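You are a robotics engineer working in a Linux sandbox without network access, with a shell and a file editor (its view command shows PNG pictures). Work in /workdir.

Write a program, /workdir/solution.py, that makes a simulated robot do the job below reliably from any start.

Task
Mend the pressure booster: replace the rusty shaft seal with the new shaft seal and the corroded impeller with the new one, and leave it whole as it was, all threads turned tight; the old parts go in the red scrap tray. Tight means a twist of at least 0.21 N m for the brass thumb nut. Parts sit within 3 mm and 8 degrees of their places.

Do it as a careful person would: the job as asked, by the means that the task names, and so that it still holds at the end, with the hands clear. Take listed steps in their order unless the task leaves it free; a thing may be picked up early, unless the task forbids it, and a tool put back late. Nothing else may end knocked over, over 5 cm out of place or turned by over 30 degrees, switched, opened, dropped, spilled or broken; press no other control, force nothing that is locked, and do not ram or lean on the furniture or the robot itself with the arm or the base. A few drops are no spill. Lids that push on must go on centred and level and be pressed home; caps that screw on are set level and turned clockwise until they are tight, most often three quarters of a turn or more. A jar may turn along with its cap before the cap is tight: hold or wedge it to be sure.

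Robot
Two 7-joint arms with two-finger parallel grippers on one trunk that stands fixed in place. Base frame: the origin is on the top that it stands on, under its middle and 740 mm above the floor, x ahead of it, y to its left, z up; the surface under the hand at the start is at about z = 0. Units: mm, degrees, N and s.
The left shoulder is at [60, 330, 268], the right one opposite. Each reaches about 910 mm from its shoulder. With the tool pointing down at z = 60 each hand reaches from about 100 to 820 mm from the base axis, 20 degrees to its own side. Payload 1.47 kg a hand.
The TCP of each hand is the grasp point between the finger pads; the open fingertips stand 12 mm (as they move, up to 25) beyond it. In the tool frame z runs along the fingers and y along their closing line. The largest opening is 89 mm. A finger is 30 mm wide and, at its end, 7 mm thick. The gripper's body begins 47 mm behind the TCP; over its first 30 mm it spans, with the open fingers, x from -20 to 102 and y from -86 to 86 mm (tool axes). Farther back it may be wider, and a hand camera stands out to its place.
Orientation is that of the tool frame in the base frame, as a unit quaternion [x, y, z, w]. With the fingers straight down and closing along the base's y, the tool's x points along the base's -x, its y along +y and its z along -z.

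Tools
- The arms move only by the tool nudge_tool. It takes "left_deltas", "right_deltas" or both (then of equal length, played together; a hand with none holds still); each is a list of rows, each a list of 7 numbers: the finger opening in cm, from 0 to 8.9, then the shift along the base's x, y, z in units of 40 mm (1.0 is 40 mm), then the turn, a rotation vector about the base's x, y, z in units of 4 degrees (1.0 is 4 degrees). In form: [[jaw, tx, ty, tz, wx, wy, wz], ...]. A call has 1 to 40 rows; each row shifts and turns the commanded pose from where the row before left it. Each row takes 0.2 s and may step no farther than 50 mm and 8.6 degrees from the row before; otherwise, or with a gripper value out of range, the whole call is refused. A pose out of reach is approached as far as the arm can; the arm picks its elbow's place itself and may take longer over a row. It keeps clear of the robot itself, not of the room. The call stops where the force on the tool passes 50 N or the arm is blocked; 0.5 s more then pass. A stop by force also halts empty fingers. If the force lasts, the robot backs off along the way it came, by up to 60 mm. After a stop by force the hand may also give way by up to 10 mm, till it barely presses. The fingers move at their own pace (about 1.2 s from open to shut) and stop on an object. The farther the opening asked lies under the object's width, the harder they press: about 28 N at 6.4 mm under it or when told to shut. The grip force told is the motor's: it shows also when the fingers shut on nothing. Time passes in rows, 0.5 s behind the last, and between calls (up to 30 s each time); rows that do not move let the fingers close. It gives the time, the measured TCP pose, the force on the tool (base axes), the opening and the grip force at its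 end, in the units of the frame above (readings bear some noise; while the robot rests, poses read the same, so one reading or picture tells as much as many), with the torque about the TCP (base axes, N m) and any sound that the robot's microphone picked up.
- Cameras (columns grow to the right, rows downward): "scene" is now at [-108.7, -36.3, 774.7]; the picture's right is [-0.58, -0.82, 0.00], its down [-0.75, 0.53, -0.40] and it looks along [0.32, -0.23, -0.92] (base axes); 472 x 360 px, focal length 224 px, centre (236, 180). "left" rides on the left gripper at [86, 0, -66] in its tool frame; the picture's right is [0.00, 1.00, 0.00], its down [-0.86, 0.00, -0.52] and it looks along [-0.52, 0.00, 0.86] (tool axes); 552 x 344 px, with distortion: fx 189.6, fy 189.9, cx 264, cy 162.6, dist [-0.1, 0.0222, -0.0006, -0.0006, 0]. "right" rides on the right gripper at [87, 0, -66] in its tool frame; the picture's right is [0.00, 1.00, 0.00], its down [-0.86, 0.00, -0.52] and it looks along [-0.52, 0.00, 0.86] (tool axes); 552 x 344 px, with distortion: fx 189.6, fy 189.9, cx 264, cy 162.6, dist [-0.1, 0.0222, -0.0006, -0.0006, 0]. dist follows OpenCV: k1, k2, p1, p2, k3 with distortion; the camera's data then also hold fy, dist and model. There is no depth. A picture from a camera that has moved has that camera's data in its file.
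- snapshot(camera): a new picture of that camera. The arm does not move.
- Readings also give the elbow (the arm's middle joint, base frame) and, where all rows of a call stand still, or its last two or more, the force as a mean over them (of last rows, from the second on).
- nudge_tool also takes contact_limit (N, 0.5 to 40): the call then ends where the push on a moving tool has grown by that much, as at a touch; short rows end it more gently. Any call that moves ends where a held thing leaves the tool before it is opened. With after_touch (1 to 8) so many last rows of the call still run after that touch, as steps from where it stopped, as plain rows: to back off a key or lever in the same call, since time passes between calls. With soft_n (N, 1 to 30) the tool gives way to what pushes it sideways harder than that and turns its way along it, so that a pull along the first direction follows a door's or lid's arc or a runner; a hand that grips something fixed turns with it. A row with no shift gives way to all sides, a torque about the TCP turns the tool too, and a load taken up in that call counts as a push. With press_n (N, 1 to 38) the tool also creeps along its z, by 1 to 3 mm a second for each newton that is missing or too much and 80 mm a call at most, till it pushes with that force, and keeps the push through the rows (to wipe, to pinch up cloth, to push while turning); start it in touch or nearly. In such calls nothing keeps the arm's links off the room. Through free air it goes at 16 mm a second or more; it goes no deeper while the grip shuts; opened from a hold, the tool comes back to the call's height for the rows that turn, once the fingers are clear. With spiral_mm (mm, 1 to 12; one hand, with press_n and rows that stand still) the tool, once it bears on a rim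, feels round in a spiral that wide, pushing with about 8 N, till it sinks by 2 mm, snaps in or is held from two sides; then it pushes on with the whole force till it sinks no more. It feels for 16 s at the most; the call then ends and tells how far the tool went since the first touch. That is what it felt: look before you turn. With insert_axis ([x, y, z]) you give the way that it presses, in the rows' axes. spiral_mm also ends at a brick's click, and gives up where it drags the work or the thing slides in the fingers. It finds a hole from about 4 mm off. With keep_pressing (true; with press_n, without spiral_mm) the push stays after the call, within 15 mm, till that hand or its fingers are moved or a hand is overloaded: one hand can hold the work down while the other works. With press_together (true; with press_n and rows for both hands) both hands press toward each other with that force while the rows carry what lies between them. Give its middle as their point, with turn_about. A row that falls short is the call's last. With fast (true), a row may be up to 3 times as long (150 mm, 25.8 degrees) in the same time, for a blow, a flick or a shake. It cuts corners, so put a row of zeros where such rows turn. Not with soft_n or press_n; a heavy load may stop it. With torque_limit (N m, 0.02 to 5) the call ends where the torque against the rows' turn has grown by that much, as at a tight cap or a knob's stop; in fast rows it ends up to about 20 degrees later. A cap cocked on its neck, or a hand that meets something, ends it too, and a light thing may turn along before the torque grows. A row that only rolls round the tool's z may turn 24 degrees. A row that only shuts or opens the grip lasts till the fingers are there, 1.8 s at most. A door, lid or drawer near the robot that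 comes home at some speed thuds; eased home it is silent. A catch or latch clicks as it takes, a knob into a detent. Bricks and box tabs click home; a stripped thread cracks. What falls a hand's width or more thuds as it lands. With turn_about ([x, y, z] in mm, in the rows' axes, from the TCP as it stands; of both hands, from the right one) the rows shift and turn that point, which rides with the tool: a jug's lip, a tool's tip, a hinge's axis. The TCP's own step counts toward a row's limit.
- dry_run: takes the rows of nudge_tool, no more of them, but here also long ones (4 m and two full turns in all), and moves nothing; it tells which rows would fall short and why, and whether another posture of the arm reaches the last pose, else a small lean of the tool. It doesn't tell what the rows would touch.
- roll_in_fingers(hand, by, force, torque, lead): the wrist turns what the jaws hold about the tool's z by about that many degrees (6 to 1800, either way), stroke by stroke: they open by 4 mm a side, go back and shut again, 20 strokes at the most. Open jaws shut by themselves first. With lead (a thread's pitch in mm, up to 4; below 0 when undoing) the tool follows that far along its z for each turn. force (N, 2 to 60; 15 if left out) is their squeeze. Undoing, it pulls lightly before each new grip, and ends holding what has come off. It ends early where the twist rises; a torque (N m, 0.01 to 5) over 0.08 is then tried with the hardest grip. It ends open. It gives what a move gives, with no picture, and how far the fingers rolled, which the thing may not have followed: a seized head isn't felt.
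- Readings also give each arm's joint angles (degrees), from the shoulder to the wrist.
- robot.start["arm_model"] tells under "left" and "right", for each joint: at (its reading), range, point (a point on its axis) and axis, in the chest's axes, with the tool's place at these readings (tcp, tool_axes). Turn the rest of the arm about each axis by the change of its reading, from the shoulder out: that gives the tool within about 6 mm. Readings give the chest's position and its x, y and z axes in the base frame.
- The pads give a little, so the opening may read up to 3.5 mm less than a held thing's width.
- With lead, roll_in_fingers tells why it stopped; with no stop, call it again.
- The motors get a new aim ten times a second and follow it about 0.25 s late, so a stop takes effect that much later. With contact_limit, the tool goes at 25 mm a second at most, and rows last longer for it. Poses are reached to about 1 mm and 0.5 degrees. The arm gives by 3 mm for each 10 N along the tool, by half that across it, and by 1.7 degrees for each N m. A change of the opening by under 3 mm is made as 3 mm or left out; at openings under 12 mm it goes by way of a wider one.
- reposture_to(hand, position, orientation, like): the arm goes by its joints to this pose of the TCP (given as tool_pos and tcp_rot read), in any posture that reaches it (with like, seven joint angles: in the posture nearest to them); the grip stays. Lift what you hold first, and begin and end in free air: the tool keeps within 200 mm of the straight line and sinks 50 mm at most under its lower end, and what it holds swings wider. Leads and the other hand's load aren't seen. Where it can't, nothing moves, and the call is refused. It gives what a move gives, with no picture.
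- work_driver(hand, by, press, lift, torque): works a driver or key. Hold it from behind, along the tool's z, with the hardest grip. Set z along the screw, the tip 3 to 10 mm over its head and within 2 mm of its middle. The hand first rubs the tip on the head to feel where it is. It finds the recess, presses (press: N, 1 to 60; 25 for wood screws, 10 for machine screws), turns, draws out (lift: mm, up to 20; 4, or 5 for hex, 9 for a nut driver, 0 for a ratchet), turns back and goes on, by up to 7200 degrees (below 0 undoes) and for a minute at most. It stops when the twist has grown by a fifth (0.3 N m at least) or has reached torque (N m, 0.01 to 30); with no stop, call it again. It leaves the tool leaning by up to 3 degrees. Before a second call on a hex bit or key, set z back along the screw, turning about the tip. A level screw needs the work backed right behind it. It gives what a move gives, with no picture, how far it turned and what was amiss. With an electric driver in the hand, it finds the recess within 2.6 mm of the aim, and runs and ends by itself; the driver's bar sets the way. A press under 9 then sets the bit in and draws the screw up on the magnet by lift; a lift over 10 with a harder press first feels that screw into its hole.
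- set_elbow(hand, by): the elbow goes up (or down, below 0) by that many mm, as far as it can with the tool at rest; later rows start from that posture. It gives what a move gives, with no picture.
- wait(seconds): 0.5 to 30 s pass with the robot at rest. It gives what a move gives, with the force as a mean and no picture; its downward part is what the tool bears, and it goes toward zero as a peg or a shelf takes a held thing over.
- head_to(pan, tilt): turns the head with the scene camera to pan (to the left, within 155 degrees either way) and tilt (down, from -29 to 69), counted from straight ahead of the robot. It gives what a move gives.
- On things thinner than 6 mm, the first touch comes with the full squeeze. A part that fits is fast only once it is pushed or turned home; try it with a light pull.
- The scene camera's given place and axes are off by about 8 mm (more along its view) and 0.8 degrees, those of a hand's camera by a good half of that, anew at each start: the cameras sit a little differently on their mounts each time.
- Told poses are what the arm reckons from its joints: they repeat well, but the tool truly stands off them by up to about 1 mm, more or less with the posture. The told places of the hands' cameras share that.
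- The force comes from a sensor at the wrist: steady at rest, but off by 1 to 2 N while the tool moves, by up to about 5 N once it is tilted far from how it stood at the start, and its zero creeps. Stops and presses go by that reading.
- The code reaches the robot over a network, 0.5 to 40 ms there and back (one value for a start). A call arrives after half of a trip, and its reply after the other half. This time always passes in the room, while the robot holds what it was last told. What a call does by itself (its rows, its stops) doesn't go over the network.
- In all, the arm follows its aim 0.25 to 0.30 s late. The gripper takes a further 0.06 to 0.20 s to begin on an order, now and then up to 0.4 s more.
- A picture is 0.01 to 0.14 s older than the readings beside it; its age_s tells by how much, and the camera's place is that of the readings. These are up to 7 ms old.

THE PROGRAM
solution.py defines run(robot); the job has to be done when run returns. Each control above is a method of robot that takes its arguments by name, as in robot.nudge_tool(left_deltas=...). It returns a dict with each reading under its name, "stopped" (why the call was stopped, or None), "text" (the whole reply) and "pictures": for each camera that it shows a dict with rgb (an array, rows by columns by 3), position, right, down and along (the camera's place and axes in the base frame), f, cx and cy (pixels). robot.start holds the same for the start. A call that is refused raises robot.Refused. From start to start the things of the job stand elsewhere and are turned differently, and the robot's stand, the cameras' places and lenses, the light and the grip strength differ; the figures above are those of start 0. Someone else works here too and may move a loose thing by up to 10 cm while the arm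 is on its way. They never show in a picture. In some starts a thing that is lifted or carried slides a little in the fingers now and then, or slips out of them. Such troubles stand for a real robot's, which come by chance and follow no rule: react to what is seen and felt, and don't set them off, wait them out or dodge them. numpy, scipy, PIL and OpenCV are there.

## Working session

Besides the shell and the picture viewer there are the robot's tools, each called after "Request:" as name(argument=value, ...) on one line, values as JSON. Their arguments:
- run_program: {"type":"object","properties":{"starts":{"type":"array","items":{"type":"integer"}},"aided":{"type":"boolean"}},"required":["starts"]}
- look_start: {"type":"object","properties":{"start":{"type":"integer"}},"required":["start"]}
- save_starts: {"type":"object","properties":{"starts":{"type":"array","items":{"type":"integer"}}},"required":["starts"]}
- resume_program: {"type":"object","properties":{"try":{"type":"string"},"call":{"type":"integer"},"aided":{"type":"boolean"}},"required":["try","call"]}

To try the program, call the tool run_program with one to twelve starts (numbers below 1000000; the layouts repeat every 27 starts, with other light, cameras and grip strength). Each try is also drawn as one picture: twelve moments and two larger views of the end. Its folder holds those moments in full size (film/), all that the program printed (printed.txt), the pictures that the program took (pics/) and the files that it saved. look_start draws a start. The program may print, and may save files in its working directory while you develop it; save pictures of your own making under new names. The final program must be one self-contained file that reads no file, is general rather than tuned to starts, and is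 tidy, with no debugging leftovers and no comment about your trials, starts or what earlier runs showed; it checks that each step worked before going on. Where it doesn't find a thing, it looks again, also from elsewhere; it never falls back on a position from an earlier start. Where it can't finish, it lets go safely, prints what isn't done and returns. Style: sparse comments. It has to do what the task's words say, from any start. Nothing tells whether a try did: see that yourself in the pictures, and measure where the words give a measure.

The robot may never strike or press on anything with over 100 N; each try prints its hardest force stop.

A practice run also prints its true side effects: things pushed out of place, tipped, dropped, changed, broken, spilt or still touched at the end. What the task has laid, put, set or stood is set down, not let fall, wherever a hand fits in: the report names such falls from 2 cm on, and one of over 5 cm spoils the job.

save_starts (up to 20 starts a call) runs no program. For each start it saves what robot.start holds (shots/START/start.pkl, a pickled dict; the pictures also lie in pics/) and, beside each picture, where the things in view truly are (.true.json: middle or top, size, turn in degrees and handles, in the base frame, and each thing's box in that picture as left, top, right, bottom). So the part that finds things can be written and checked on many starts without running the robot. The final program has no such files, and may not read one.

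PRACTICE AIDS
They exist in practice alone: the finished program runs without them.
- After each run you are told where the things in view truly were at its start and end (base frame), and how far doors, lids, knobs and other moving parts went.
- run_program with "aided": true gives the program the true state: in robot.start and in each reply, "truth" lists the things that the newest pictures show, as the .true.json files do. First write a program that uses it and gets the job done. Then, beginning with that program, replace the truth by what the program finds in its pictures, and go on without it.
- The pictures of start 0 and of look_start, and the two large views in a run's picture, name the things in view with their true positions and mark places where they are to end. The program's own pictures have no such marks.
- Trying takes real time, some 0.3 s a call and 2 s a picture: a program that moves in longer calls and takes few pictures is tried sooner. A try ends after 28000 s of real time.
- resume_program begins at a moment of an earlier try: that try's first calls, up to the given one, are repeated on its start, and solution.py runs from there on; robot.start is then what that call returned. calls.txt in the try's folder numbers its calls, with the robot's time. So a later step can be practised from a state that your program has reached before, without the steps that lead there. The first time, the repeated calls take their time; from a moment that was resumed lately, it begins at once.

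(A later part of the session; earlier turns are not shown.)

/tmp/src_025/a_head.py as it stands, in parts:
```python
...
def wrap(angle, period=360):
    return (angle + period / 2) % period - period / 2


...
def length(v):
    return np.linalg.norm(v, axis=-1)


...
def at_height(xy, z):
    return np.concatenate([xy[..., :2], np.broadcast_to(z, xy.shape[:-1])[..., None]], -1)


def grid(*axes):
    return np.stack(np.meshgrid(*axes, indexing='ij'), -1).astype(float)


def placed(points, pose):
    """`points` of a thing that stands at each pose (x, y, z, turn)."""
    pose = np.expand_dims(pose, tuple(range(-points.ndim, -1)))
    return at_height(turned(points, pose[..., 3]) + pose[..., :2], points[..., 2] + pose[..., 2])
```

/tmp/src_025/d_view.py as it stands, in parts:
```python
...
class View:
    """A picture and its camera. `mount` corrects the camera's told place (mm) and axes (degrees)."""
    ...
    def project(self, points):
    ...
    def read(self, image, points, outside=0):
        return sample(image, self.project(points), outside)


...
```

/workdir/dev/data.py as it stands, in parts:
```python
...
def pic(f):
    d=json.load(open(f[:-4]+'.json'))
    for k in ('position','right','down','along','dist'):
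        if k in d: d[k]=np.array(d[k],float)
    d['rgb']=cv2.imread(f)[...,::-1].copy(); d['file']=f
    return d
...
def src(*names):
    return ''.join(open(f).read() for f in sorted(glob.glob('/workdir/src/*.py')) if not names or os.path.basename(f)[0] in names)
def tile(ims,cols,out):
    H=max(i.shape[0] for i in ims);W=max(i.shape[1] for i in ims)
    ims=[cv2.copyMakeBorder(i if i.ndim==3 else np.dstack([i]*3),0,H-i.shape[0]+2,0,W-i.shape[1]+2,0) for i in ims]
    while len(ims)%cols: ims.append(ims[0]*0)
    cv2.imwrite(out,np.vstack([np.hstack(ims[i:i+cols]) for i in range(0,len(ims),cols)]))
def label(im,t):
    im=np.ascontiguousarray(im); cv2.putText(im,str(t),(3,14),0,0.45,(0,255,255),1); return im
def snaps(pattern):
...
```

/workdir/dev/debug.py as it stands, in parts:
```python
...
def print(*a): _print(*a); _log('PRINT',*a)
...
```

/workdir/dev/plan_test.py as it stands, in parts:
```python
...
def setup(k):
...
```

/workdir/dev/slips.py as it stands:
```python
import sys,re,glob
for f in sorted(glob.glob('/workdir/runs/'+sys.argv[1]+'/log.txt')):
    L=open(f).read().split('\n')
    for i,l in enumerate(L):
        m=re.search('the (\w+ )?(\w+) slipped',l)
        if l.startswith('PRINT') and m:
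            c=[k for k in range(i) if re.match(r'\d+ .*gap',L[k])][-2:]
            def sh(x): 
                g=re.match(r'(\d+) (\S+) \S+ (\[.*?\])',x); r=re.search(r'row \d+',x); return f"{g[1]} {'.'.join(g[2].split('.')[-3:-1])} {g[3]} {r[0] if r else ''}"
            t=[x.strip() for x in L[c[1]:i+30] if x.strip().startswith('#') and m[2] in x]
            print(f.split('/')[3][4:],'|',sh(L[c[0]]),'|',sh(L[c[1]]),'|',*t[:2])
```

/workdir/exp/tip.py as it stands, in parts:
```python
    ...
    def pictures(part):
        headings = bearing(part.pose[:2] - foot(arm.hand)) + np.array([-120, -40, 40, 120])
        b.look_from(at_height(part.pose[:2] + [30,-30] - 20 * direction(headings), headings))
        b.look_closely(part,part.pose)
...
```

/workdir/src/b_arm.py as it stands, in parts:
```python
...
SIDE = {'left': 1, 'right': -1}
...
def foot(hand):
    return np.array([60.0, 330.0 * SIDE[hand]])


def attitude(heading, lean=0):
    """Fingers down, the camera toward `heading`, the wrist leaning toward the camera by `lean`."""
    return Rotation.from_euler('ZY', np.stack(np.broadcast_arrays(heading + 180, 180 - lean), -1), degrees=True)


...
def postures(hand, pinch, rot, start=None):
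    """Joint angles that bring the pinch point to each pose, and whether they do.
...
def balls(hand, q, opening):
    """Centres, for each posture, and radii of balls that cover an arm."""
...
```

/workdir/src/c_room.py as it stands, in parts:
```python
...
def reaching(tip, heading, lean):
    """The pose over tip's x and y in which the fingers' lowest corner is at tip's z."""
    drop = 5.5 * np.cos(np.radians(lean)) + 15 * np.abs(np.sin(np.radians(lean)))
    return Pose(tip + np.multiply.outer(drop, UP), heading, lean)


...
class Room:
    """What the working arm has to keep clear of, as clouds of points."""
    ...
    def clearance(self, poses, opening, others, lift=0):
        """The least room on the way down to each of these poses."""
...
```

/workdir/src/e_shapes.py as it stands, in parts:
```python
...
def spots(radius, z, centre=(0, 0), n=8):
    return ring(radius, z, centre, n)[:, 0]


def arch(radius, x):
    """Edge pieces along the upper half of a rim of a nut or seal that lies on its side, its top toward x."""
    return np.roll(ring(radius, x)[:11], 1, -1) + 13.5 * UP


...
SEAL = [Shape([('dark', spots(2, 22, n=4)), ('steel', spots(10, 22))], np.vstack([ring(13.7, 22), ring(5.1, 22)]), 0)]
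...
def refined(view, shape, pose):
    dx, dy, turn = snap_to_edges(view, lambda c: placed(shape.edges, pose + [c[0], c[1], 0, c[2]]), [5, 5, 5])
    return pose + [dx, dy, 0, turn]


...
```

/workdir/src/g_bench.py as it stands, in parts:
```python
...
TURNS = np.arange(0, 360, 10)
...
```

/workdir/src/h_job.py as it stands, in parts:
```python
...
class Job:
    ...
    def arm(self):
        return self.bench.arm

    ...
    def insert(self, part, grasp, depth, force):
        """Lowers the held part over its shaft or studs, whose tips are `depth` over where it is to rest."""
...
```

Request:
run_program(starts=[81,83,88,105,111,116], aided=true)

```text
start 81: the program crashed; ended at 367 s after 181 calls; force stops 1, the hardest at 78 N; side effects: none; picture: runs/027_start81/film.png
truly, at the start (base frame, mm): new shaft seal middle [71.0, 56.0, 11.0], turned 44.0 degrees; new impeller middle [201.0, 73.0, 10.0], turned 143.0 degrees; booster casing middle [147.0, -120.0, 152.0], turned -90.0 degrees; brass thumb nut middle [210.0, -120.0, 172.0], turned -90.0 degrees; brass thumb nut middle [120.0, -65.0, 172.0], turned -90.0 degrees; brass thumb nut middle [120.0, -175.0, 172.0], turned -90.0 degrees; pump scrap top [160.0, -513.0, 4.0], turned -91.0 degrees; booster leaflet middle [438.0, 147.0, 133.0], turned -81.0 degrees; blue nozzle strip middle [478.0, -200.0, 8.0], turned -92.0 degrees; blue float middle [378.0, -340.0, 21.0], turned -79.0 degrees
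truly, at the end (base frame, mm): new shaft seal middle [179.0, -293.0, 13.0], turned 148.0 degrees; new impeller middle [201.0, 73.0, 10.0], turned 143.0 degrees; booster casing middle [147.0, -120.0, 152.0], turned -90.0 degrees; brass thumb nut middle [364.0, -141.0, 8.0], turned -146.0 degrees; brass thumb nut middle [120.0, -65.0, 172.0], turned -90.0 degrees; brass thumb nut middle [120.0, -175.0, 172.0], turned -90.0 degrees; pump scrap top [160.0, -513.0, 4.0], turned -91.0 degrees; blue float middle [378.0, -340.0, 21.0], turned -79.0 degrees; blue nozzle strip middle [478.0, -200.0, 8.0], turned -92.0 degrees
File "solution.py", line 941, in carry
    if self.arm.hover(part.grasp(pose, turn, lean), lift_from(pose)):
       ~~~~~~~~~~~~~~^^^^^^^^^^^^^^^^^^^^^^^^^^^^^^^^^^^^^^^^^^^^^^^
  File "solution.py", line 595, in hover
    return self.travel(pose.raised(lift).backed_to(TRAVEL_Z)) and self.can_go(pose.raised(lift), pose)
           ~~~~~~~~~~~^^^^^^^^^^^^^^^^^^^^^^^^^^^^^^^^^^^^^^^
  File "solution.py", line 590, in travel
    return self.swing_to(pose)
           ~~~~~~~~~~~~~^^^^^^
  File "solution.py", line 581, in swing_to
    raise Failed(f"the arm {self.reply['stopped']}")
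<run_path>.Failed: the arm stopped (right hand): the force on the tool passed its limit at 78 N (the readings are from after the stop); the commanded pose is now the measured one

During handling of the above exception, another exception occurred:

Traceback (most recent call last):
  File "solution.py", line 1268, in run
    try: _run(spy)
         ~~~~^^^^^
  File "solution.py", line 1303, in _run
    except Failed as e: print(e); j.recover(e)
                                  ~~~~~~~~~^^^
  File "solution.py", line 1158, in recover
    self.set_down(arm.held, self.bench.free_spots(arm.held))
    ~~~~~~~~~~~~~^^^^^^^^^^^^^^^^^^^^^^^^^^^^^^^^^^^^^^^^^^^
  File "solution.py", line 958, in set_down
    pose, grasp = self.carry(part, places, period)
                  ~~~~~~~~~~^^^^^^^^^^^^^^^^^^^^^^
  File "solution.py", line 941, in carry
    if self.arm.hover(part.grasp(pose, turn, lean), lift_from(pose)):
       ~~~~~~~~~~~~~~^^^^^^^^^^^^^^^^^^^^^^^^^^^^^^^^^^^^^^^^^^^^^^^
  File "solution.py", line 595, in hover
    return self.travel(pose.raised(lift).backed_to(TRAVEL_Z)) and self.can_go(pose.raised(lift), pose)
           ~~~~~~~~~~~^^^^^^^^^^^^^^^^^^^^^^^^^^^^^^^^^^^^^^^
  File "solution.py", line 589, in travel
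    self.swing_to(Pose(at_height(foot(self.hand) + 220 * direction(outward), TRAVEL_Z), outward, 0))
    ~~~~~~~~~~~~~^^^^^^^^^^^^^^^^^^^^^^^^^^^^^^^^^^^^^^^^^^^^^^^^^^^^^^^^^^^^^^^^^^^^^^^^^^^^^^^^^^^
  File "solution.py", line 579, in swing_to
    self.check_hold()
    ~~~~~~~~~~~~~~~^^
  File "solution.py", line 549, in check_hold
    raise Lost(f'the {part.name} slipped out of the fingers', part)
<run_path>.Lost: the new seal slipped out of the fingers

start 83: the program ran to its end; ended at 754 s after 392 calls; force stops 0; side effects: none; picture: runs/027_start83/film.png
truly, at the start (base frame, mm): new shaft seal middle [271.0, 332.0, 11.0], turned -15.0 degrees; new impeller middle [152.0, 24.0, 10.0], turned 147.0 degrees; booster casing middle [147.0, 180.0, 152.0], turned -90.0 degrees; brass thumb nut middle [210.0, 180.0, 172.0], turned -90.0 degrees; brass thumb nut middle [120.0, 235.0, 172.0], turned -90.0 degrees; brass thumb nut middle [120.0, 125.0, 172.0], turned -90.0 degrees; pump scrap top [200.0, -203.0, 4.0], turned -101.0 degrees; blue float middle [378.0, -40.0, 21.0], turned -79.0 degrees; blue nozzle strip middle [478.0, 100.0, 8.0], turned -92.0 degrees; booster leaflet middle [455.0, 421.0, 133.0], turned -91.0 degrees
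truly, at the end (base frame, mm): new impeller middle [328.0, 95.0, 10.0], turned 157.0 degrees; booster casing middle [147.0, 180.0, 152.0], turned -90.0 degrees; brass thumb nut middle [345.0, 44.0, 13.0], turned 132.0 degrees; brass thumb nut middle [120.0, 235.0, 172.0], turned -90.0 degrees; brass thumb nut middle [120.0, 125.0, 172.0], turned -90.0 degrees; pump scrap top [200.0, -203.0, 4.0], turned -101.0 degrees; blue float middle [378.0, -40.0, 21.0], turned -79.0 degrees; blue nozzle strip middle [478.0, 100.0, 8.0], turned -92.0 degrees; red scrap tray middle [200.0, -203.0, 14.0], turned -101.0 degrees; grey nozzle strip middle [378.0, -320.0, 8.0], turned -76.0 degrees; booster leaflet middle [455.0, 421.0, 133.0], turned -91.0 degrees
nut tip 0 156 (90, -115.0, [2.0, 5.0, 13.0])
nut tip 1 156 (180, -137.0, [0.0, 0.0, 8.0])
nut tip 2 156 (90, -114.0, [4.0, -3.0, 13.0])
nut tip 3 156 (0, -91.0, [2.0, -1.0, 8.0])
new shaft tip 0 -22 (90, 68.0, [-2.0, 0.0, 13.0])
new shaft tip 1 -22 (180, 141.0, [-2.0, -1.0, 11.0])
new shaft tip 2 -22 (90, 68.0, [-2.0, 1.0, 13.0])
new shaft tip 3 -22 (0, -4.0, [-2.0, 0.0, 11.0])
new imp drop 120 (0, 10.0, 25)
the new impeller slipped out of the fingers
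new shaft drop 120 (90, 13.0, 65)
nut drop 120 (90, 13.0, 150)

start 88: the program ran to its end; ended at 532 s after 281 calls; force stops 0; side effects: none; picture: runs/027_start88/film.png
truly, at the start (base frame, mm): new shaft seal middle [219.0, -92.0, 11.0], turned -173.0 degrees; new impeller middle [108.0, 12.0, 10.0], turned -1.0 degrees; booster casing middle [97.0, -170.0, 152.0], turned -90.0 degrees; brass thumb nut middle [160.0, -170.0, 172.0], turned -90.0 degrees; brass thumb nut middle [70.0, -115.0, 172.0], turned -90.0 degrees; brass thumb nut middle [70.0, -225.0, 172.0], turned -90.0 degrees; pump scrap top [50.0, -569.0, 4.0], turned -104.0 degrees; booster leaflet middle [377.0, 84.0, 133.0], turned -92.0 degrees; blue float middle [328.0, -390.0, 21.0], turned -79.0 degrees; grey nozzle strip middle [328.0, -670.0, 8.0], turned -76.0 degrees; blue nozzle strip middle [428.0, -250.0, 8.0], turned -92.0 degrees
truly, at the end (base frame, mm): new shaft seal middle [30.0, -63.0, 11.0], turned -49.0 degrees; new impeller middle [169.0, 11.0, 10.0], turned 2.0 degrees; booster casing middle [97.0, -170.0, 152.0], turned -90.0 degrees; brass thumb nut middle [64.0, 239.0, 8.0], turned 155.0 degrees; brass thumb nut middle [70.0, -115.0, 172.0], turned -90.0 degrees; brass thumb nut middle [70.0, -225.0, 172.0], turned -90.0 degrees; booster leaflet middle [377.0, 84.0, 133.0], turned -92.0 degrees
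nut tip 0 32 (90, 122.0, [3.0, -4.0, 13.0])
nut tip 1 32 (180, -175.0, [-2.0, -1.0, 8.0])
nut tip 2 32 (90, 122.0, [-4.0, -3.0, 13.0])
the nut slipped out of the fingers
the new seal slipped out of the fingers
the new impeller slipped out of the fingers
new shaft drop 120 (180, 11.0, 200)
nut drop 120 (180, 8.0, 111)

start 105: the program ran to its end; ended at 761 s after 396 calls; force stops 0; side effects: pump impeller was dropped, not set down; pump nut0 was dropped, not set down; picture: runs/027_start105/film.png
truly, at the start (base frame, mm): new shaft seal middle [113.0, -44.0, 11.0], turned 129.0 degrees; new impeller middle [271.0, -312.0, 10.0], turned -12.0 degrees; booster casing middle [153.0, -180.0, 152.0], turned 90.0 degrees; brass thumb nut middle [90.0, -180.0, 172.0], turned 90.0 degrees; brass thumb nut middle [180.0, -235.0, 172.0], turned 90.0 degrees; brass thumb nut middle [180.0, -125.0, 172.0], turned 90.0 degrees; pump scrap top [226.0, 178.0, 4.0], turned 74.0 degrees
truly, at the end (base frame, mm): new shaft seal middle [-110.0, 42.0, 11.0], turned 72.0 degrees; new impeller middle [85.0, -583.0, 10.0], turned 39.0 degrees; booster casing middle [153.0, -180.0, 152.0], turned 90.0 degrees; brass thumb nut middle [-115.0, 15.0, 15.0], turned 152.0 degrees; brass thumb nut middle [180.0, -235.0, 172.0], turned 90.0 degrees; brass thumb nut middle [180.0, -125.0, 172.0], turned 90.0 degrees; pump scrap top [226.0, 178.0, 4.0], turned 74.0 degrees; blue nozzle strip middle [-178.0, -100.0, 8.0], turned 87.0 degrees
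nut tip 0 -140 (90, -48.0, [-2.0, 2.0, 13.0])
nut tip 1 -140 (180, -122.0, [3.0, -1.0, 8.0])
nut tip 2 -140 (90, -50.0, [4.0, 4.0, 13.0])
nut tip 3 -140 (0, 17.0, [3.0, 2.0, 8.0])
new shaft tip 0 -148 (90, 122.0, [4.0, -1.0, 13.0])
new shaft tip 1 -148 None
new shaft tip 2 -148 (90, 122.0, [1.0, 1.0, 13.0])
new shaft tip 3 -148 (0, 50.0, [0.0, 1.0, 11.0])
new imp drop 120 (0, 10.0, 18)
new imp drop 320 (0, 10.0, 88)
new imp drop 321 (180, 10.0, 90)
new shaft drop 120 None
nut drop 120 (122, 15.0, 168)

start 111: the program ran to its end; ended at 545 s after 273 calls; force stops 0; side effects: none; picture: runs/027_start111/film.png
truly, at the start (base frame, mm): new shaft seal middle [259.0, -124.0, 11.0], turned -175.0 degrees; new impeller middle [103.0, -147.0, 10.0], turned 134.0 degrees; booster casing middle [103.0, 170.0, 152.0], turned 90.0 degrees; brass thumb nut middle [40.0, 170.0, 172.0], turned 90.0 degrees; brass thumb nut middle [130.0, 115.0, 172.0], turned 90.0 degrees; brass thumb nut middle [130.0, 225.0, 172.0], turned 90.0 degrees; pump scrap top [11.0, 494.0, 4.0], turned 88.0 degrees
truly, at the end (base frame, mm): 
the fingers did not get the nut
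new shaft tip 0 173 (90, -97.0, [2.0, -4.0, 13.0])
new shaft tip 1 173 (180, -164.0, [2.0, 1.0, 11.0])
new shaft tip 2 173 (90, -97.0, [3.0, -1.0, 13.0])
new shaft tip 3 173 (0, -25.0, [1.0, 0.0, 11.0])
new imp drop 120 None
new shaft drop 120 None
nut drop 120 None

start 116: the program crashed; ended at 338 s after 169 calls; force stops 0; side effects: none; picture: runs/027_start116/film.png
truly, at the start (base frame, mm): new shaft seal middle [275.0, 150.0, 11.0], turned -173.0 degrees; new impeller middle [240.0, 325.0, 10.0], turned -26.0 degrees; booster casing middle [147.0, 80.0, 152.0], turned -90.0 degrees; brass thumb nut middle [210.0, 80.0, 172.0], turned -90.0 degrees; brass thumb nut middle [120.0, 135.0, 172.0], turned -90.0 degrees; brass thumb nut middle [120.0, 25.0, 172.0], turned -90.0 degrees; pump scrap top [178.0, -149.0, 4.0], turned -78.0 degrees; booster leaflet middle [443.0, 337.0, 133.0], turned -95.0 degrees; blue float middle [378.0, -140.0, 21.0], turned -79.0 degrees; blue nozzle strip middle [478.0, 0.0, 8.0], turned -92.0 degrees; red scrap tray middle [178.0, -149.0, 14.0], turned -78.0 degrees
truly, at the end (base frame, mm): new shaft seal middle [309.0, 34.0, 11.0], turned 95.0 degrees; new impeller middle [240.0, 325.0, 10.0], turned -26.0 degrees; booster casing middle [147.0, 80.0, 152.0], turned -90.0 degrees; brass thumb nut middle [240.0, 636.0, 13.0], turned -90.0 degrees; brass thumb nut middle [120.0, 135.0, 172.0], turned -90.0 degrees; brass thumb nut middle [120.0, 25.0, 172.0], turned -90.0 degrees; pump scrap top [178.0, -149.0, 4.0], turned -78.0 degrees; blue float middle [378.0, -140.0, 21.0], turned -79.0 degrees; blue nozzle strip middle [478.0, 0.0, 8.0], turned -92.0 degrees; red scrap tray middle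 [178.0, -149.0, 14.0], turned -78.0 degrees; booster leaflet middle [443.0, 337.0, 133.0], turned -95.0 degrees
nut tip 0 -6 (90, -95.0, [-0.0, -4.0, 13.0])
the nut slipped out of the fingers
the new seal did not come down on its place
Traceback (most recent call last):
  File "solution.py", line 1268, in run
    try: _run(spy)
         ~~~~^^^^^
  File "solution.py", line 1307, in _run
    if not dropping(part,name,H): break
           ~~~~~~~~^^^^^^^^^^^^^
  File "solution.py", line 1293, in dropping
    j.pick(part,[spot]); pose,g=j.carry(part,[spot]); arm.move(g.raised(H)); arm.held=None
                                ~~~~~~~^^^^^^^^^^^^^
  File "solution.py", line 933, in carry
    turn, lean = part.hold
    ^^^^^^^^^^
TypeError: cannot unpack non-iterable NoneType object
```

```bash
cd /workdir
n=$(grep -m1 "78 N" runs/027_start81/log.txt | cut -d' ' -f1); ./lg 027_start81 $((n-10)) $((n+5)) 260; grep PRINT runs/027_start81/log.txt | cut -c1-120
```

```text
1 park.rise 1.4 [386.9 -59.9 368.7] F [0.0 0.1 0.0] Tz 0.00 gap 88.8
 # blue float [378 -340 21] -79 0
 # blue nozzle strip [478 -200 8] -92 0
 # booster casing [147 -120 152] -90 0
 # booster leaflet [438 147 133] -81 0
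 # nut [120 -175 172] -90 0
 # nut [120 -65 172] -90 0
 # nut [210 -120 172] -90 0
 # new impeller [201 73 10] 143 0
 # new shaft seal [71 56 11] 44 0
2 survey.find_pump.park.travel.swing_to 3.0 [389.4 331.1 499.4] F [-0.1 0.0 -0.1] Tz -0.01 gap 88.8
3 survey.find_pump 4.3 [349.6 -393.2 433.8] F [0.0 0.0 0.0] Tz 0.00 gap 39.6
4 survey.find_pump.swing_to 7.3 [141.7 -126.2 368.7] F [-0.3 0.1 0.0] Tz -0.01 gap 39.6
5 survey.find_pump.look SNAP
PRINT nut tip 0 -78 (90, -168.0, [3.0, 3.0, 13.0])
PRINT nut tip 1 -78 None
PRINT the fingers did not get the nut
PRINT the arm stopped (right hand): the force on the tool passed its limit at 78 N (the readings are from after the stop
```

```bash
cd /workdir && ./at 027_start111 1 12 1 200; echo; ./at 027_start116 2 6 1; echo; ./at 027_start116 3 12 1; grep -h "feel_nut \[" runs/027*/log.txt
```

```text
77 tipping.set_down.slide.look SNAP
 # nut [-200 581 351] -161 0
 > slide nut -1.2 0.0
78 tipping.set_down 187.3 [-199.1 579.5 70.5] F [-0.1 -0.2 -0.5] Tz 0.00 gap 25.6
 # nut [-200 580 52] -161 0
79 tipping.set_down 189.7 [-198.9 579.8 35.3] F [0.0 -0.3 -0.5] Tz -0.01 gap 25.6
 # nut [-200 581 17] -161 0
80 set_down.touch 191.9 [-198.8 579.9 25.7] F [0.0 -0.3 0.0] Tz -0.01 gap 25.6 STOP8 touch; the commanded pose now lies on the row's line as far along as the tool got
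 # nut [-200 581 8] -161 0
81 set_down.release 193.1 [-198.8 579.9 25.7] F [0.0 -0.1 0.0] Tz -0.01 gap 38.7
82 set_down.rise 196.2 [-198.7 579.6 369.7] F [-0.1 -0.1 0.0] Tz -0.02 gap 38.7
83 tipping.hover.travel.swing_to 197.8 [-161.0 690.2 367.8] F [0.1 -0.1 -0.1] Tz -0.02 gap 38.7
85 tip_over.settle 200.6 [-196.5 587.2 59.3] F [-0.2 0.2 0.3] Tz 0.00 gap 38.7
 # nut [-203 571 8] -162 0
86 tip_over.settle 201.3 [-196.1 588.3 58.8] F [0.0 0.1 0.1] Tz -0.01 gap 38.7
 # nut [-227 488 8] -171 0
87 tip_over.touch 205.9 [-195.5 588.4 28.4] F [-0.1 -0.1 0.1] Tz -0.01 gap 38.7
88 tip_over.grip 207.4 [-195.4 588.3 28.3] F [-0.2 0.0 0.2] Tz -0.01 gap 0.0
PRINT the fingers did not get the nut
89 recover 208.8 [-195.4 588.3 28.2] F [-0.2 0.1 0.1] Tz 0.00 gap 36.0

112 hover.rise 242.7 [241.7 634.1 369.9] F [0.9 -0.2 0.2] Tz 0.00 gap 38.9
113 tipping.hover.travel.swing_to 245.7 [358.0 622.7 367.4] F [0.7 0.0 0.2] Tz 0.00 gap 38.9
115 tip_over.settle 248.6 [250.6 634.0 62.4] F [0.0 0.0 0.3] Tz -0.01 gap 38.9
116 tip_over.touch 253.3 [250.8 633.9 30.6] F [0.4 -0.1 -0.1] Tz -0.01 gap 38.9
117 tip_over.grip 254.9 [250.8 633.9 30.6] F [0.5 -0.2 0.1] Tz -0.02 gap 26.0
 # nut [242 634 13] -96 90
118 tipping.tip_over 256.6 [248.2 635.7 51.5] F [0.7 0.0 -0.1] Tz 0.00 gap 0.0 STOP5 the held thing left the tool
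 # nut [240 636 13] -90 90
PRINT the nut slipped out of the fingers
119 recover 258.0 [248.2 635.7 51.4] F [0.6 0.0 0.0] Tz 0.00 gap 35.9

147 tipping.pick 303.3 [273.1 151.2 84.6] F [0.5 -0.3 -0.1] Tz 0.00 gap 38.9
148 tipping.pick.look SNAP
 > search 1 130 1.89 [273.4 150.0 0.0 1.0] 1.28 [213.4 31.3 0.0 -1.0]
 > see new seal True [273.8 150.1 0.0 1.0]
149 pick.settle 304.2 [274.4 150.0 56.3] F [0.8 0.0 0.0] Tz 0.00 gap 38.9
150 pick.settle 304.9 [274.5 149.9 56.0] F [0.7 -0.2 0.2] Tz 0.00 gap 38.9
151 tipping.pick 306.9 [273.9 149.2 29.3] F [0.8 0.3 0.0] Tz 0.00 gap 38.9
152 pick.grip 308.2 [273.8 149.3 29.2] F [0.5 0.2 -0.1] Tz 0.00 gap 26.9
 # new shaft seal [275 151 11] -173 0
153 tipping.pick 309.4 [273.3 149.7 37.4] F [0.4 0.0 -0.4] Tz -0.01 gap 26.9
 # new shaft seal [275 151 19] -173 0
154 pick.rise 312.5 [274.4 151.0 368.7] F [0.6 0.3 -0.4] Tz -0.01 gap 26.9
 # new shaft seal [276 152 351] -173 0
155 tipping.set_down.carry.hover.travel.swing_to 315.2 [242.2 635.1 369.2] F [0.2 -0.2 -0.5] Tz 0.00 gap 26.9
 # new shaft seal [243 637 351] -161 0
157 tipping.set_down.slide.look SNAP
 > slide new seal -1.0 0.0
158 tipping.set_down 317.9 [241.5 634.8 73.2] F [0.3 -0.3 -0.4] Tz 0.00 gap 26.9
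 # new shaft seal [242 636 55] -161 0
159 tipping.set_down 319.7 [242.4 634.5 55.1] F [-0.3 -0.1 0.8] Tz 0.00 gap 26.9 STOP6 touch; the commanded pose now lies on the row's line as far along as the tool got
 # new shaft seal [243 636 37] -161 0
PRINT the new seal did not come down on its place
160 recover.rise 322.6 [243.1 635.7 368.8] F [0.1 0.0 -0.3] Tz 0.00 gap 26.9
 # new shaft seal [244 637 350] -161 0
 > free_spots casing [202.1 495.0] [117.1 555.0] [342.1 0.0] [62.1 600.0] [247.1 -325.0] [422.1 -260.0]
 > free_spots new seal [307.1 35.0] [317.1 -35.0] [377.1 50.0] [387.1 -20.0] [342.1 -230.0] [227.1 -295.0]
    > feel_nut [-0.0, -0.8]
    > feel_nut [1.0, 0.3]
    > feel_nut [0.7, -0.1]
    > feel_nut [-0.8, 0.2]
    > feel_nut [1.0, -0.1]
    > feel_nut [0.5, 0.3]
```

```bash
cd /workdir && ./at 027_start81 4 6 8 300; ./at 027_start81 2 3 0; ./at 027_start81 3 6 0
```

```text
173 tipping.pick.look SNAP
 > search 1 130 1.72 [72.3 54.5 0.0 1.0] 1.25 [0.5 -23.0 0.0 1.0]
 > see new seal True [72.2 54.0 0.0 1.0]
174 pick.settle 353.6 [78.1 65.8 55.4] F [-0.3 -0.3 0.3] Tz 0.00 gap 38.8
175 tipping.pick 355.4 [75.9 58.1 33.3] F [-0.3 -0.4 0.3] Tz 0.01 gap 38.8
176 pick.grip 356.7 [75.6 58.2 33.2] F [-0.3 -0.5 0.6] Tz 0.00 gap 27.6
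 # new shaft seal [73 55 11] 43 0
177 tipping.pick 357.9 [75.7 58.3 41.4] F [-0.2 -0.6 -0.1] Tz -0.01 gap 27.6
 # new shaft seal [73 55 19] 43 0
178 pick.rise 361.0 [127.5 150.3 367.4] F [-0.1 -0.3 -0.1] Tz -0.01 gap 27.6
 # new shaft seal [124 147 345] 43 0
179 tipping.set_down.carry.hover.travel.swing_to 363.2 [520.3 -206.7 383.1] F [-2.1 -0.6 -0.9] Tz -0.07 gap 27.6 stopped (right hand): the force on the tool passed its limit at 78 N (the readings are from after the stop)
 # new shaft seal [516 -205 361] -24 1
PRINT the arm stopped (right hand): the force on the tool passed its limit at 78 N (the readings are from after the stop)
 > free_spots casing [278.6 -281.2] [223.6 213.8] [433.6 -456.2]
 > free_spots new seal [288.6 3.8] [308.6 -91.2] [183.6 188.8] [253.6 178.8] [113.6 133.8] [318.6 -421.2]
180 recover.set_down.carry.hover.travel.swing_to 365.7 [275.9 -289.7 368.5] F [-0.2 -0.2 0.0] Tz -0.01 gap 27.6
 # new shaft seal [279 -289 347] -1 17
181 recover.set_down.carry.hover.travel.swing_to 367.1 [237.8 -200.1 369.6] F [0.1 -0.3 0.9] Tz -0.01 gap 0.0 heard: thud stopped (right hand): the held thing left the tool
 # new shaft seal [179 -293 13] 148 90
Traceback (most recent call last):
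 File "solution.py" line 1302 in _run
 try: tipping(part,name,hs)
 ~~~~~~~^^^^^^^^^^^^^^
 File "solution.py" line 1285 in tipping
 place=j.tipping_place(part); j.pick(part,[place]); j.set_down(part,[place]); part.pose=place
 ~~~~~~~~~~^^^^^^^^^^^^^^
 File "solution.py" line 958 in set_down
 pose grasp = self.carry(part places period)
 ~~~~~~~~~~^^^^^^^^^^^^^^^^^^^^^^
 File "solution.py" line 941 in carry
 if self.arm.hover(part.grasp(pose turn lean) lift_from(pose)):
 ~~~~~~~~~~~~~~^^^^^^^^^^^^^^^^^^^^^^^^^^^^^^^^^^^^^^^^^^^^^^^
 File "solution.py" line 595 in hover
 return self.travel(pose.raised(lift).backed_to(TRAVEL_Z)) and self.can_go(pose.raised(lift) pose)
 ~~~~~~~~~~~^^^^^^^^^^^^^^^^^^^^^^^^^^^^^^^^^^^^^^^
 File "solution.py" line 590 in travel
 return self.swing_to(pose)
 ~~~~~~~~~~~~~^^^^^^
 File "solution.py" line 581 in swing_to
 raise Failed(f"the arm {self.reply['stopped']}")
<run_path>.Failed: the arm stopped (right hand): the force on the tool passed its limit at 78 N (the readings are from after the stop)

During handling of the above exception another exception occurred:

Traceback (most recent call last):
 File "solution.py" line 1268 in run
 try: _run(spy)
 ~~~~^^^^^
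 File "solution.py" line 1303 in _run
 except Failed as e: print(e); j.recover(e)
 ~~~~~~~~~^^^
 File "solution.py" line 1158 in recover
 self.set_down(arm.held self.bench.free_spots(arm.held))
 ~~~~~~~~~~~~~^^^^^^^^^^^^^^^^^^^^^^^^^^^^^^^^^^^^^^^^^^^
 File "solution.py" line 958 in set_down
 pose grasp = self.carry(part places period)
 ~~~~~~~~~~^^^^^^^^^^^^^^^^^^^^^^
 File "solution.py" line 941 in carry
 if self.arm.hover(part.grasp(pose turn lean) lift_from(pose)):
 ~~~~~~~~~~~~~~^^^^^^^^^^^^^^^^^^^^^^^^^^^^^^^^^^^^^^^^^^^^^^^
 File "solution.py" line 595 in hover
 return self.travel(pose.raised(lift).backed_to(TRAVEL_Z)) and self.can_go(pose.raised(lift) pose)
 ~~~~~~~~~~~^^^^^^^^^^^^^^^^^^^^^^^^^^^^^^^^^^^^^^^
 File "solution.py" line 589 in travel
 self.swing_to(Pose(at_height(foot(self.hand) + 220 * direction(outward) TRAVEL_Z) outward 0))
 ~~~~~~~~~~~~~^^^^^^^^^^^^^^^^^^^^^^^^^^^^^^^^^^^^^^^^^^^^^^^^^^^^^^^^^^^^^^^^^^^^^^^^^^^^^^^^^^^
 File "solution.py" line 579 in swing_to
 self.check_hold()
 ~~~~~~~~~~~~~~~^^
 File "solution.py" line 549 in check_hold
 raise Lost(f'the {part.name} slipped out of the fingers' part)
<run_path>.Lost: the new seal slipped out of the fingers

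121 tip_over.touch 266.1 [300.6 -49.7 25.4] F [-0.7 0.1 1.0] Tz 0.08 gap 26.0 STOP17 touch; the commanded pose now lies on the row's line as far along as the tool got
 # nut [304 -65 12] -145 170
122 tip_over.release 267.2 [300.6 -49.7 25.3] F [-0.5 -0.3 0.6] Tz 0.06 gap 39.2
123 tipping.tip_over 268.2 [299.8 -50.4 65.4] F [-0.6 -0.2 0.4] Tz 0.07 gap 39.2
124 tipping SNAP
PRINT nut tip 1 -78 None
149 hover.rise 310.9 [303.2 -65.7 368.8] F [-0.1 -0.2 -0.1] Tz 0.00 gap 39.2
150 tipping.hover.travel.swing_to 314.8 [328.5 -180.1 367.5] F [-0.2 -0.1 0.0] Tz -0.01 gap 39.2
152 tip_over.settle 317.5 [304.9 -74.2 58.6] F [-0.2 -0.1 0.1] Tz -0.01 gap 39.2
 # nut [310 -72 8] -143 180
153 tip_over.settle 318.3 [305.6 -74.8 58.3] F [-0.2 -0.1 0.0] Tz -0.01 gap 39.2
 # nut [364 -141 8] -146 180
154 tip_over.touch 323.0 [305.5 -74.5 28.9] F [0.0 -0.1 0.0] Tz -0.01 gap 39.2
155 tip_over.grip 324.5 [305.5 -74.5 28.9] F [0.0 -0.3 0.1] Tz 0.00 gap 0.0
PRINT the fingers did not get the nut
```

```bash
cd /workdir
python3 dev/slips.py '027*' 2>/dev/null; cat > /tmp/s.py <<'E'
import sys; sys.path.insert(0,'dev')
from plan_test import *
from multiprocessing import Pool
def f(k):
    j,b=setup(k); near=b.arm.hand; far=[h for h in SIDE if h!=near][0]
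    q=postures(near,at_height(foot(near)+[330,0],480),attitude(-90*SIDE[near]))[0]
    q=postures(near,at_height(foot(near)+[200,150*SIDE[near]],480),attitude(37*SIDE[near]))[0]
    r2=Room(far,b.pump,balls(near,q,40)); r2.fixed.append(b.arm.room.fixed[-1])
    xs=np.arange(-120,421,30)+b.pump[0]-148; ys=b.pump[1]+np.arange(-330,331,30); im=np.zeros((len(xs),len(ys),3),np.uint8)
    H=grid(TURNS[::3],[0,18,32,40,-30,-50]).reshape(-1,2)
    for i,x in enumerate(xs):
        for m,y in enumerate(ys):
            p=np.array([x,y]); d=p-b.pump[:2]
            if length(d)<73 or length(p)<58 or min(length(p-foot(h)) for h in SIDE)<76: continue
            z=10*(np.abs(d)<80).all()
            def ok(r,H): return (r.clearance(reaching(np.r_[p,z+2],*H.T),39,[])>2).any()
            im[i,m]=(0,200,0) if ok(b.arm.room,H[H[:,1]==0]) else (0,130,0) if ok(b.arm.room,H) else (200,120,0) if ok(r2,H) else (0,0,255)
    return label(cv2.resize(im[::-1,::-1],None,fx=12,fy=12,interpolation=0),k)
with Pool(2) as P: tile(P.map(f,[0,2,7,24]),4,'v/a.png')
E
time OMP_NUM_THREADS=1 python3 /tmp/s.py
```

```text
start116 | 117 tip_over.grip [250.8, 633.9, 30.6]  | 118 tipping.tip_over [248.2, 635.7, 51.5] row 5 | # brass thumb nut [240, 636, 13] -90 90
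start83 | 310 dropping.pick [328.5, 89.5, 42.8]  | 311 pick.rise [328.4, 90.5, 146.3] row 5 | # new impeller [328, 95, 10] 157 0
start88 | 175 tip_over.grip [310.0, -480.4, 32.0]  | 176 tipping.tip_over [307.5, -482.4, 53.0] row 5 | # brass thumb nut [306, -486, 15] 153 115 # brass thumb nut [321, -479, 8] 164 180
start88 | 199 pick.rise [217.2, -92.6, 369.3]  | 200 hover.travel [276.0, -123.8, 370.2]  | # new shaft seal [43, -70, 16] -92 150 # new shaft seal [30, -63, 11] -49 180
start88 | 219 dropping.pick [112.8, 11.8, 45.4]  | 220 pick.rise [185.4, 11.2, 267.6] row 10 | # new impeller [169, 11, 10] 2 0
real	1m4.774s
user	2m3.835s
sys	0m0.967s
```

View /workdir/v/a.png

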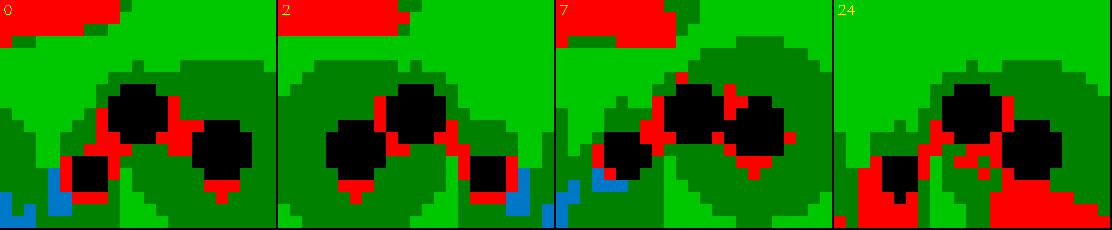

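```bash
cd /workdir && cat > dev/lies.py <<'E'
import sys; sys.path.insert(0,'/workdir/dev')
from data import *
NAME={'nut':'nut','new seal':'new shaft','new impeller':'new imp','rusty seal':'rusty','corroded impeller':'corroded'}
def groups(pat='027*'):
    G=[]; last=None
    for s in snaps(pat):
        if 'pictures' not in s['where']: last=None; continue
        if last is None: last=dict(run=s['run'],n=s['n'],part=s['part'],pose=np.array(s['pose']),high=[],close=[],t=None); G.append(last)
        last['close' if 'closely' in s['where'] else 'high'].append(s)
        for t in s['truth']:
            if NAME[s['part']] in t['name'] and np.hypot(*(np.array(t['centre'][:2])-last['pose'][:2]))<15: last['t']=t
    return [g for g in G if g['t']]
E
cat > /tmp/s.py <<'E'
import sys; sys.path.insert(0,'dev')
from lies import *
exec(src())
ims=[]
G=groups(); print([(g['run'][9:],g['part'],g['t']['tilt'],len(g['high']),len(g['close'])) for g in G])
for g in sorted(G,key=lambda g:(g['part'],g['t']['tilt'])):
    if g['part']=='nut' and g['run'][9:] in ('88','116','81') : continue
    row=[]
    for s,r in [(s,16) for s in g['high'][:1]]+[(s,32) for s in g['close'][:3]]:
        v=View(pic(s['file']),np.array(s['mount'])); c=v.project(np.array(g['t']['centre'],float))
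        row.append(cv2.resize(cv2.getRectSubPix(cv2.imread(s['file']),(2*r,2*r),tuple(map(float,c))),(120,120),interpolation=cv2.INTER_CUBIC))
    while len(row)<4: row.append(row[0]*0)
    ims.append(label(np.hstack(row),f"{g['run'][9:]} {g['t']['tilt']}"))
tile(ims,3,'v/a.png')
E
python3 /tmp/s.py
```

```text
[('105', 'nut', 90, 4, 3), ('105', 'nut', 180, 4, 3), ('105', 'new seal', 90, 4, 3), ('105', 'new impeller', 180, 4, 3), ('111', 'new seal', 90, 4, 3), ('111', 'new seal', 180, 4, 3), ('116', 'nut', 90, 4, 3), ('81', 'nut', 90, 4, 3), ('83', 'nut', 90, 4, 3), ('83', 'nut', 180, 4, 3), ('83', 'new seal', 90, 4, 3), ('83', 'new seal', 180, 4, 3), ('83', 'new seal', 90, 4, 3), ('83', 'nut', 90, 4, 3), ('88', 'nut', 90, 4, 3), ('88', 'nut', 180, 4, 3), ('88', 'new seal', 180, 4, 4)]
```

View /workdir/v/a.png

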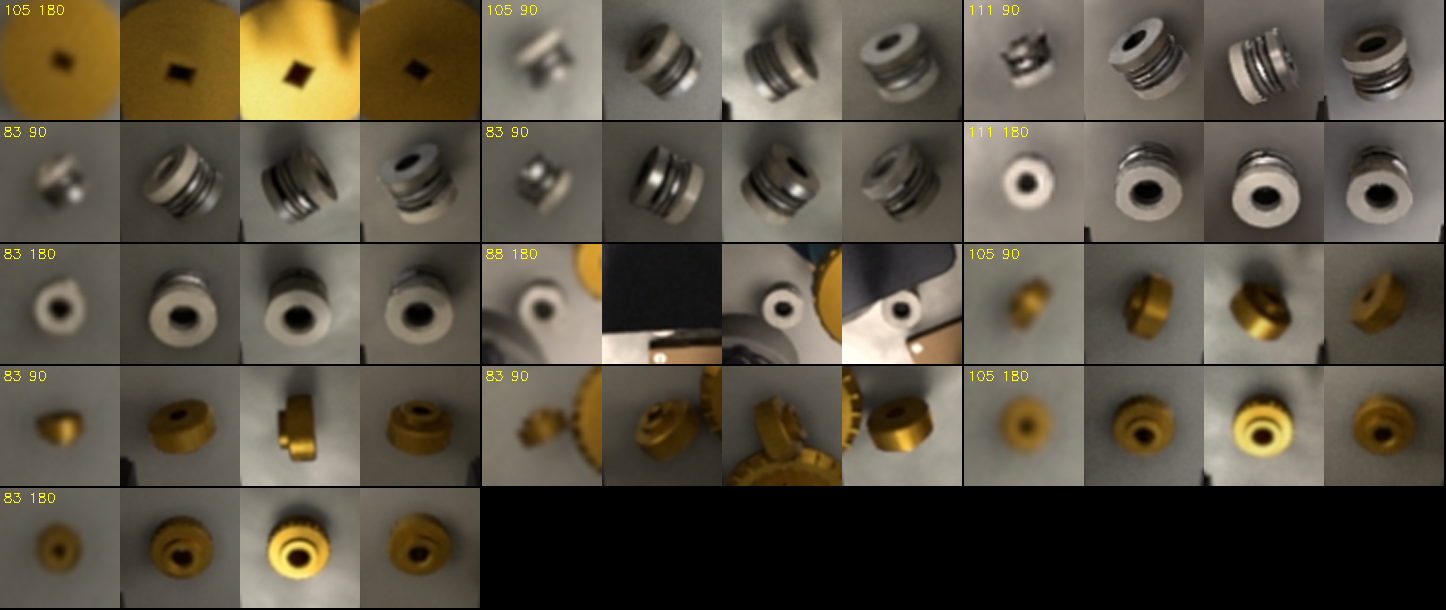

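```bash
cd /workdir && cat > /tmp/s.py <<'E'
import sys; sys.path.insert(0,'dev')
from lies import *
exec(src())
np.set_printoptions(precision=2,suppress=True,linewidth=200)
def V(s): return View(pic(s['file']),np.array(s['mount']))
def warm(v,c):
    p=np.r_[c[:2],0,0]; w=v.tint.sum(2)
    return round(float(np.median(v.read(w,placed(spots(10,22,n=16),p)))-np.median(v.read(w,placed(spots(35,0,n=24),p)))),2)
print('up',sorted(warm(V(s),[t for t in s['truth'] if 'new shaft' in t['name']][0]['centre']) for s in snaps('02[3457]*') if s['part']=='new seal' and 'pick.look' in s['where'] and any('new shaft' in t['name'] and t['tilt']<5 for t in s['truth'])))
for g in groups():
    if g['part']=='new seal' and g['t']['tilt']==180: print([warm(V(s),g['t']['centre']) for s in g['close']+g['high']])
    if g['part']=='new seal' and g['t']['tilt']==90:
        p=np.r_[g['t']['centre'][:2],0,g['t']['yaw']-90]
        print('side',wrap(p[3]-g['pose'][3]).round(),np.array([np.mean([v.read(v.tint.sum(2),placed(arch(13.5,x)[2:-2,0],p)).mean() for v in map(V,g['close'])]) for x in range(-10,11,2)]))
B=[]
for s in snaps('02[3457]*'):
    if s['part']=='nut' and 'pick.look' in s['where']:
        T=[t for t in s['truth'] if 'nut' in t['name'] and np.hypot(*(np.array(t['centre'][:2])-s['pose'][:2]))<15 and t['tilt']<5]
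        if T: v=V(s); B.append(np.median(v.read(v.tint,placed(spots(9,15),np.r_[T[0]['centre'][:2],0,0])),0))
B=np.array(B); print(len(B),B[np.argsort(B[:,1])][:10].T, np.sort(B[:,0])[[0,1,2,-3,-2,-1]])
E
python3 /tmp/s.py
```

```text
up [-0.21, -0.19, -0.12, -0.09, -0.08, -0.08, -0.07, -0.07, -0.07, -0.06, -0.06, -0.05, -0.05, -0.05, -0.05, -0.05, -0.04, -0.04, -0.04, -0.04, -0.04, -0.04, -0.04, -0.03, -0.03, -0.03, -0.03, -0.03, -0.03, -0.03, -0.03, -0.02, -0.02, -0.02, -0.02, -0.01, -0.01, -0.01, -0.0, -0.0, 0.02, 0.02, 0.02, 0.02, 0.03, 0.03, 0.03, 0.06, 0.07, 0.12, 0.39]
side 180.0 [ 0.01 -0.01 -0.02 -0.02 -0.01 -0.   -0.02 -0.01 -0.   -0.03 -0.06]
side 0.0 [-0.02  0.02  0.02  0.03  0.03 -0.01  0.01  0.02  0.01  0.01  0.03]
[-0.02, 0.0, 0.05, 0.01, 0.02, 0.04, -0.05]
side -0.0 [-0.01  0.02  0.03  0.03  0.01 -0.    0.03  0.03  0.03  0.05  0.05]
[0.07, 0.06, 0.04, 0.06, 0.06, 0.06, 0.06]
side -90.0 [ 0.01  0.01  0.02  0.01 -0.02 -0.    0.02  0.02  0.    0.01  0.04]
[-0.0, 0.0, 0.02, -0.0, 0.0, 0.01, 0.01, 0.0]
90 [[ 0.01  0.01  0.02  0.01 -0.02  0.02  0.02 -0.01  0.02  0.02]
 [ 0.42  0.42  0.43  0.43  0.44  0.44  0.44  0.44  0.45  0.45]] [-0.06 -0.02 -0.02  0.24  0.25  0.26]
```

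```bash
cd /workdir && cat > /tmp/s.py <<'E'
import sys; sys.path.insert(0,'dev')
from lies import *
exec(src())
np.set_printoptions(precision=2,suppress=True,linewidth=200)
def V(s): return View(pic(s['file']),np.array(s['mount']))
def prof(v,pose,side,zs=(2,19)):
    out=[]
    for z in zs:
        P=np.stack([spots(13.5,z,n=48),spots(14.5,z,n=48)])
        if side: P=np.roll(P,1,-1)+[-11,0,13.5]
        P=placed(P,pose); e=v.eye-P[0]; f=((P[1]-P[0])*e).sum(1)/length(e)
        L=v.read(v.level.mean(2),P[0][f>0.55*f.max()]); out.append([L.mean(),L.std()])
    return np.array(out)
def d(v,p,side): r=prof(v,p,side); return r[0]-r[1]
U=[];H=[]
for s in snaps('02[3457]*'):
    T=[t for t in s['truth'] if 'new shaft' in t['name'] and t['tilt']<5]
    if s['part']=='new seal' and T and ('pick.look' in s['where'] or 'slide' in s['where']):
        v=V(s); p=refined(v,SEAL[0],np.r_[T[0]['centre'],0]-[0,0,11,0]); (U if 'pick.look' in s['where'] else H).append(d(v,p,0))
print('up',np.sort(np.array(U),0).T); print('held',np.sort(np.array(H),0).T)
for g in groups():
    if g['part']=='new seal' and g['t']['tilt']==180: print('inv',np.array([d(v,refined(v,SEAL[0],np.r_[g['t']['centre'][:2],0,0]),0) for v in map(V,g['close'])]).T)
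    if g['part']=='new seal' and g['t']['tilt']==90:
        p=np.r_[g['t']['centre'][:2],0,g['t']['yaw']-90]
        if abs(wrap(p[3]-g['pose'][3]))>120: p[3]+=180
        print('side',np.array([d(v,p,1) for v in map(V,g['close'])]).T)
E
python3 /tmp/s.py
```

```text
up [[-0.71 -0.68 -0.62 -0.6  -0.56 -0.54 -0.54 -0.53 -0.48 -0.47 -0.44 -0.44 -0.43 -0.41 -0.4  -0.4  -0.38 -0.37 -0.36 -0.34 -0.32 -0.3  -0.29 -0.29 -0.27 -0.27 -0.24 -0.23 -0.2  -0.2  -0.19 -0.18
  -0.18 -0.17 -0.13 -0.13 -0.11 -0.1  -0.08 -0.06 -0.03 -0.03 -0.03 -0.01 -0.    0.01  0.01  0.02  0.05  0.15  0.21]
 [-0.46 -0.42 -0.42 -0.41 -0.35 -0.31 -0.25 -0.22 -0.19 -0.16 -0.14 -0.13 -0.13 -0.12 -0.12 -0.12 -0.11 -0.11 -0.11 -0.1  -0.1  -0.1  -0.09 -0.09 -0.08 -0.08 -0.07 -0.06 -0.06 -0.06 -0.05 -0.04
  -0.04 -0.04 -0.02 -0.01 -0.01  0.    0.01  0.01  0.03  0.03  0.04  0.05  0.06  0.06  0.08  0.1   0.11  0.12  0.27]]
held [[ 0.27  0.28  0.35  0.37  0.4   0.42  0.44  0.51  0.53  0.56  0.64  0.67  0.67  0.68  0.69  0.7   0.73  0.74  0.78  0.79  0.8   0.82  0.85  0.89  0.9   0.91  0.92  0.92  0.93  0.93  1.05   nan
    nan]
 [-0.55 -0.52 -0.45 -0.43 -0.41 -0.37 -0.37 -0.35 -0.35 -0.34 -0.32 -0.31 -0.31 -0.29 -0.29 -0.29 -0.29 -0.27 -0.24 -0.23 -0.23 -0.2  -0.2  -0.2  -0.19 -0.18 -0.18 -0.17 -0.14 -0.13 -0.13   nan
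    nan]]
side [[ 0.16 -0.01 -0.37]
 [ 0.13  0.11  0.07]]
side [[-0.23 -0.32 -0.09]
 [-0.05  0.16  0.13]]
inv [[-0.42 -0.26 -0.25]
 [ 0.14  0.    0.13]]
side [[-0.49  0.05 -0.46]
 [ 0.14  0.04  0.06]]
inv [[-0.4  -0.25 -0.39]
 [ 0.04  0.04  0.1 ]]
side [[ 0.27  0.19  0.25]
 [-0.25 -0.13 -0.01]]
inv [[ 0.   -0.23 -0.44 -0.15]
 [-0.    0.03 -0.21 -0.04]]/tmp/s.py:12: RuntimeWarning: Mean of empty slice.
  L=v.read(v.level.mean(2),P[0][f>0.55*f.max()]); out.append([L.mean(),L.std()])
numpy/_core/_methods.py:144: RuntimeWarning: invalid value encountered in divide
  ret = ret.dtype.type(ret / rcount)
numpy/_core/_methods.py:222: RuntimeWarning: Degrees of freedom <= 0 for slice
  ret = _var(a, axis=axis, dtype=dtype, out=out, ddof=ddof,
numpy/_core/_methods.py:180: RuntimeWarning: invalid value encountered in divide
  arrmean = um.true_divide(arrmean, div, out=arrmean,
numpy/_core/_methods.py:214: RuntimeWarning: invalid value encountered in divide
  ret = ret.dtype.type(ret / rcount)
```

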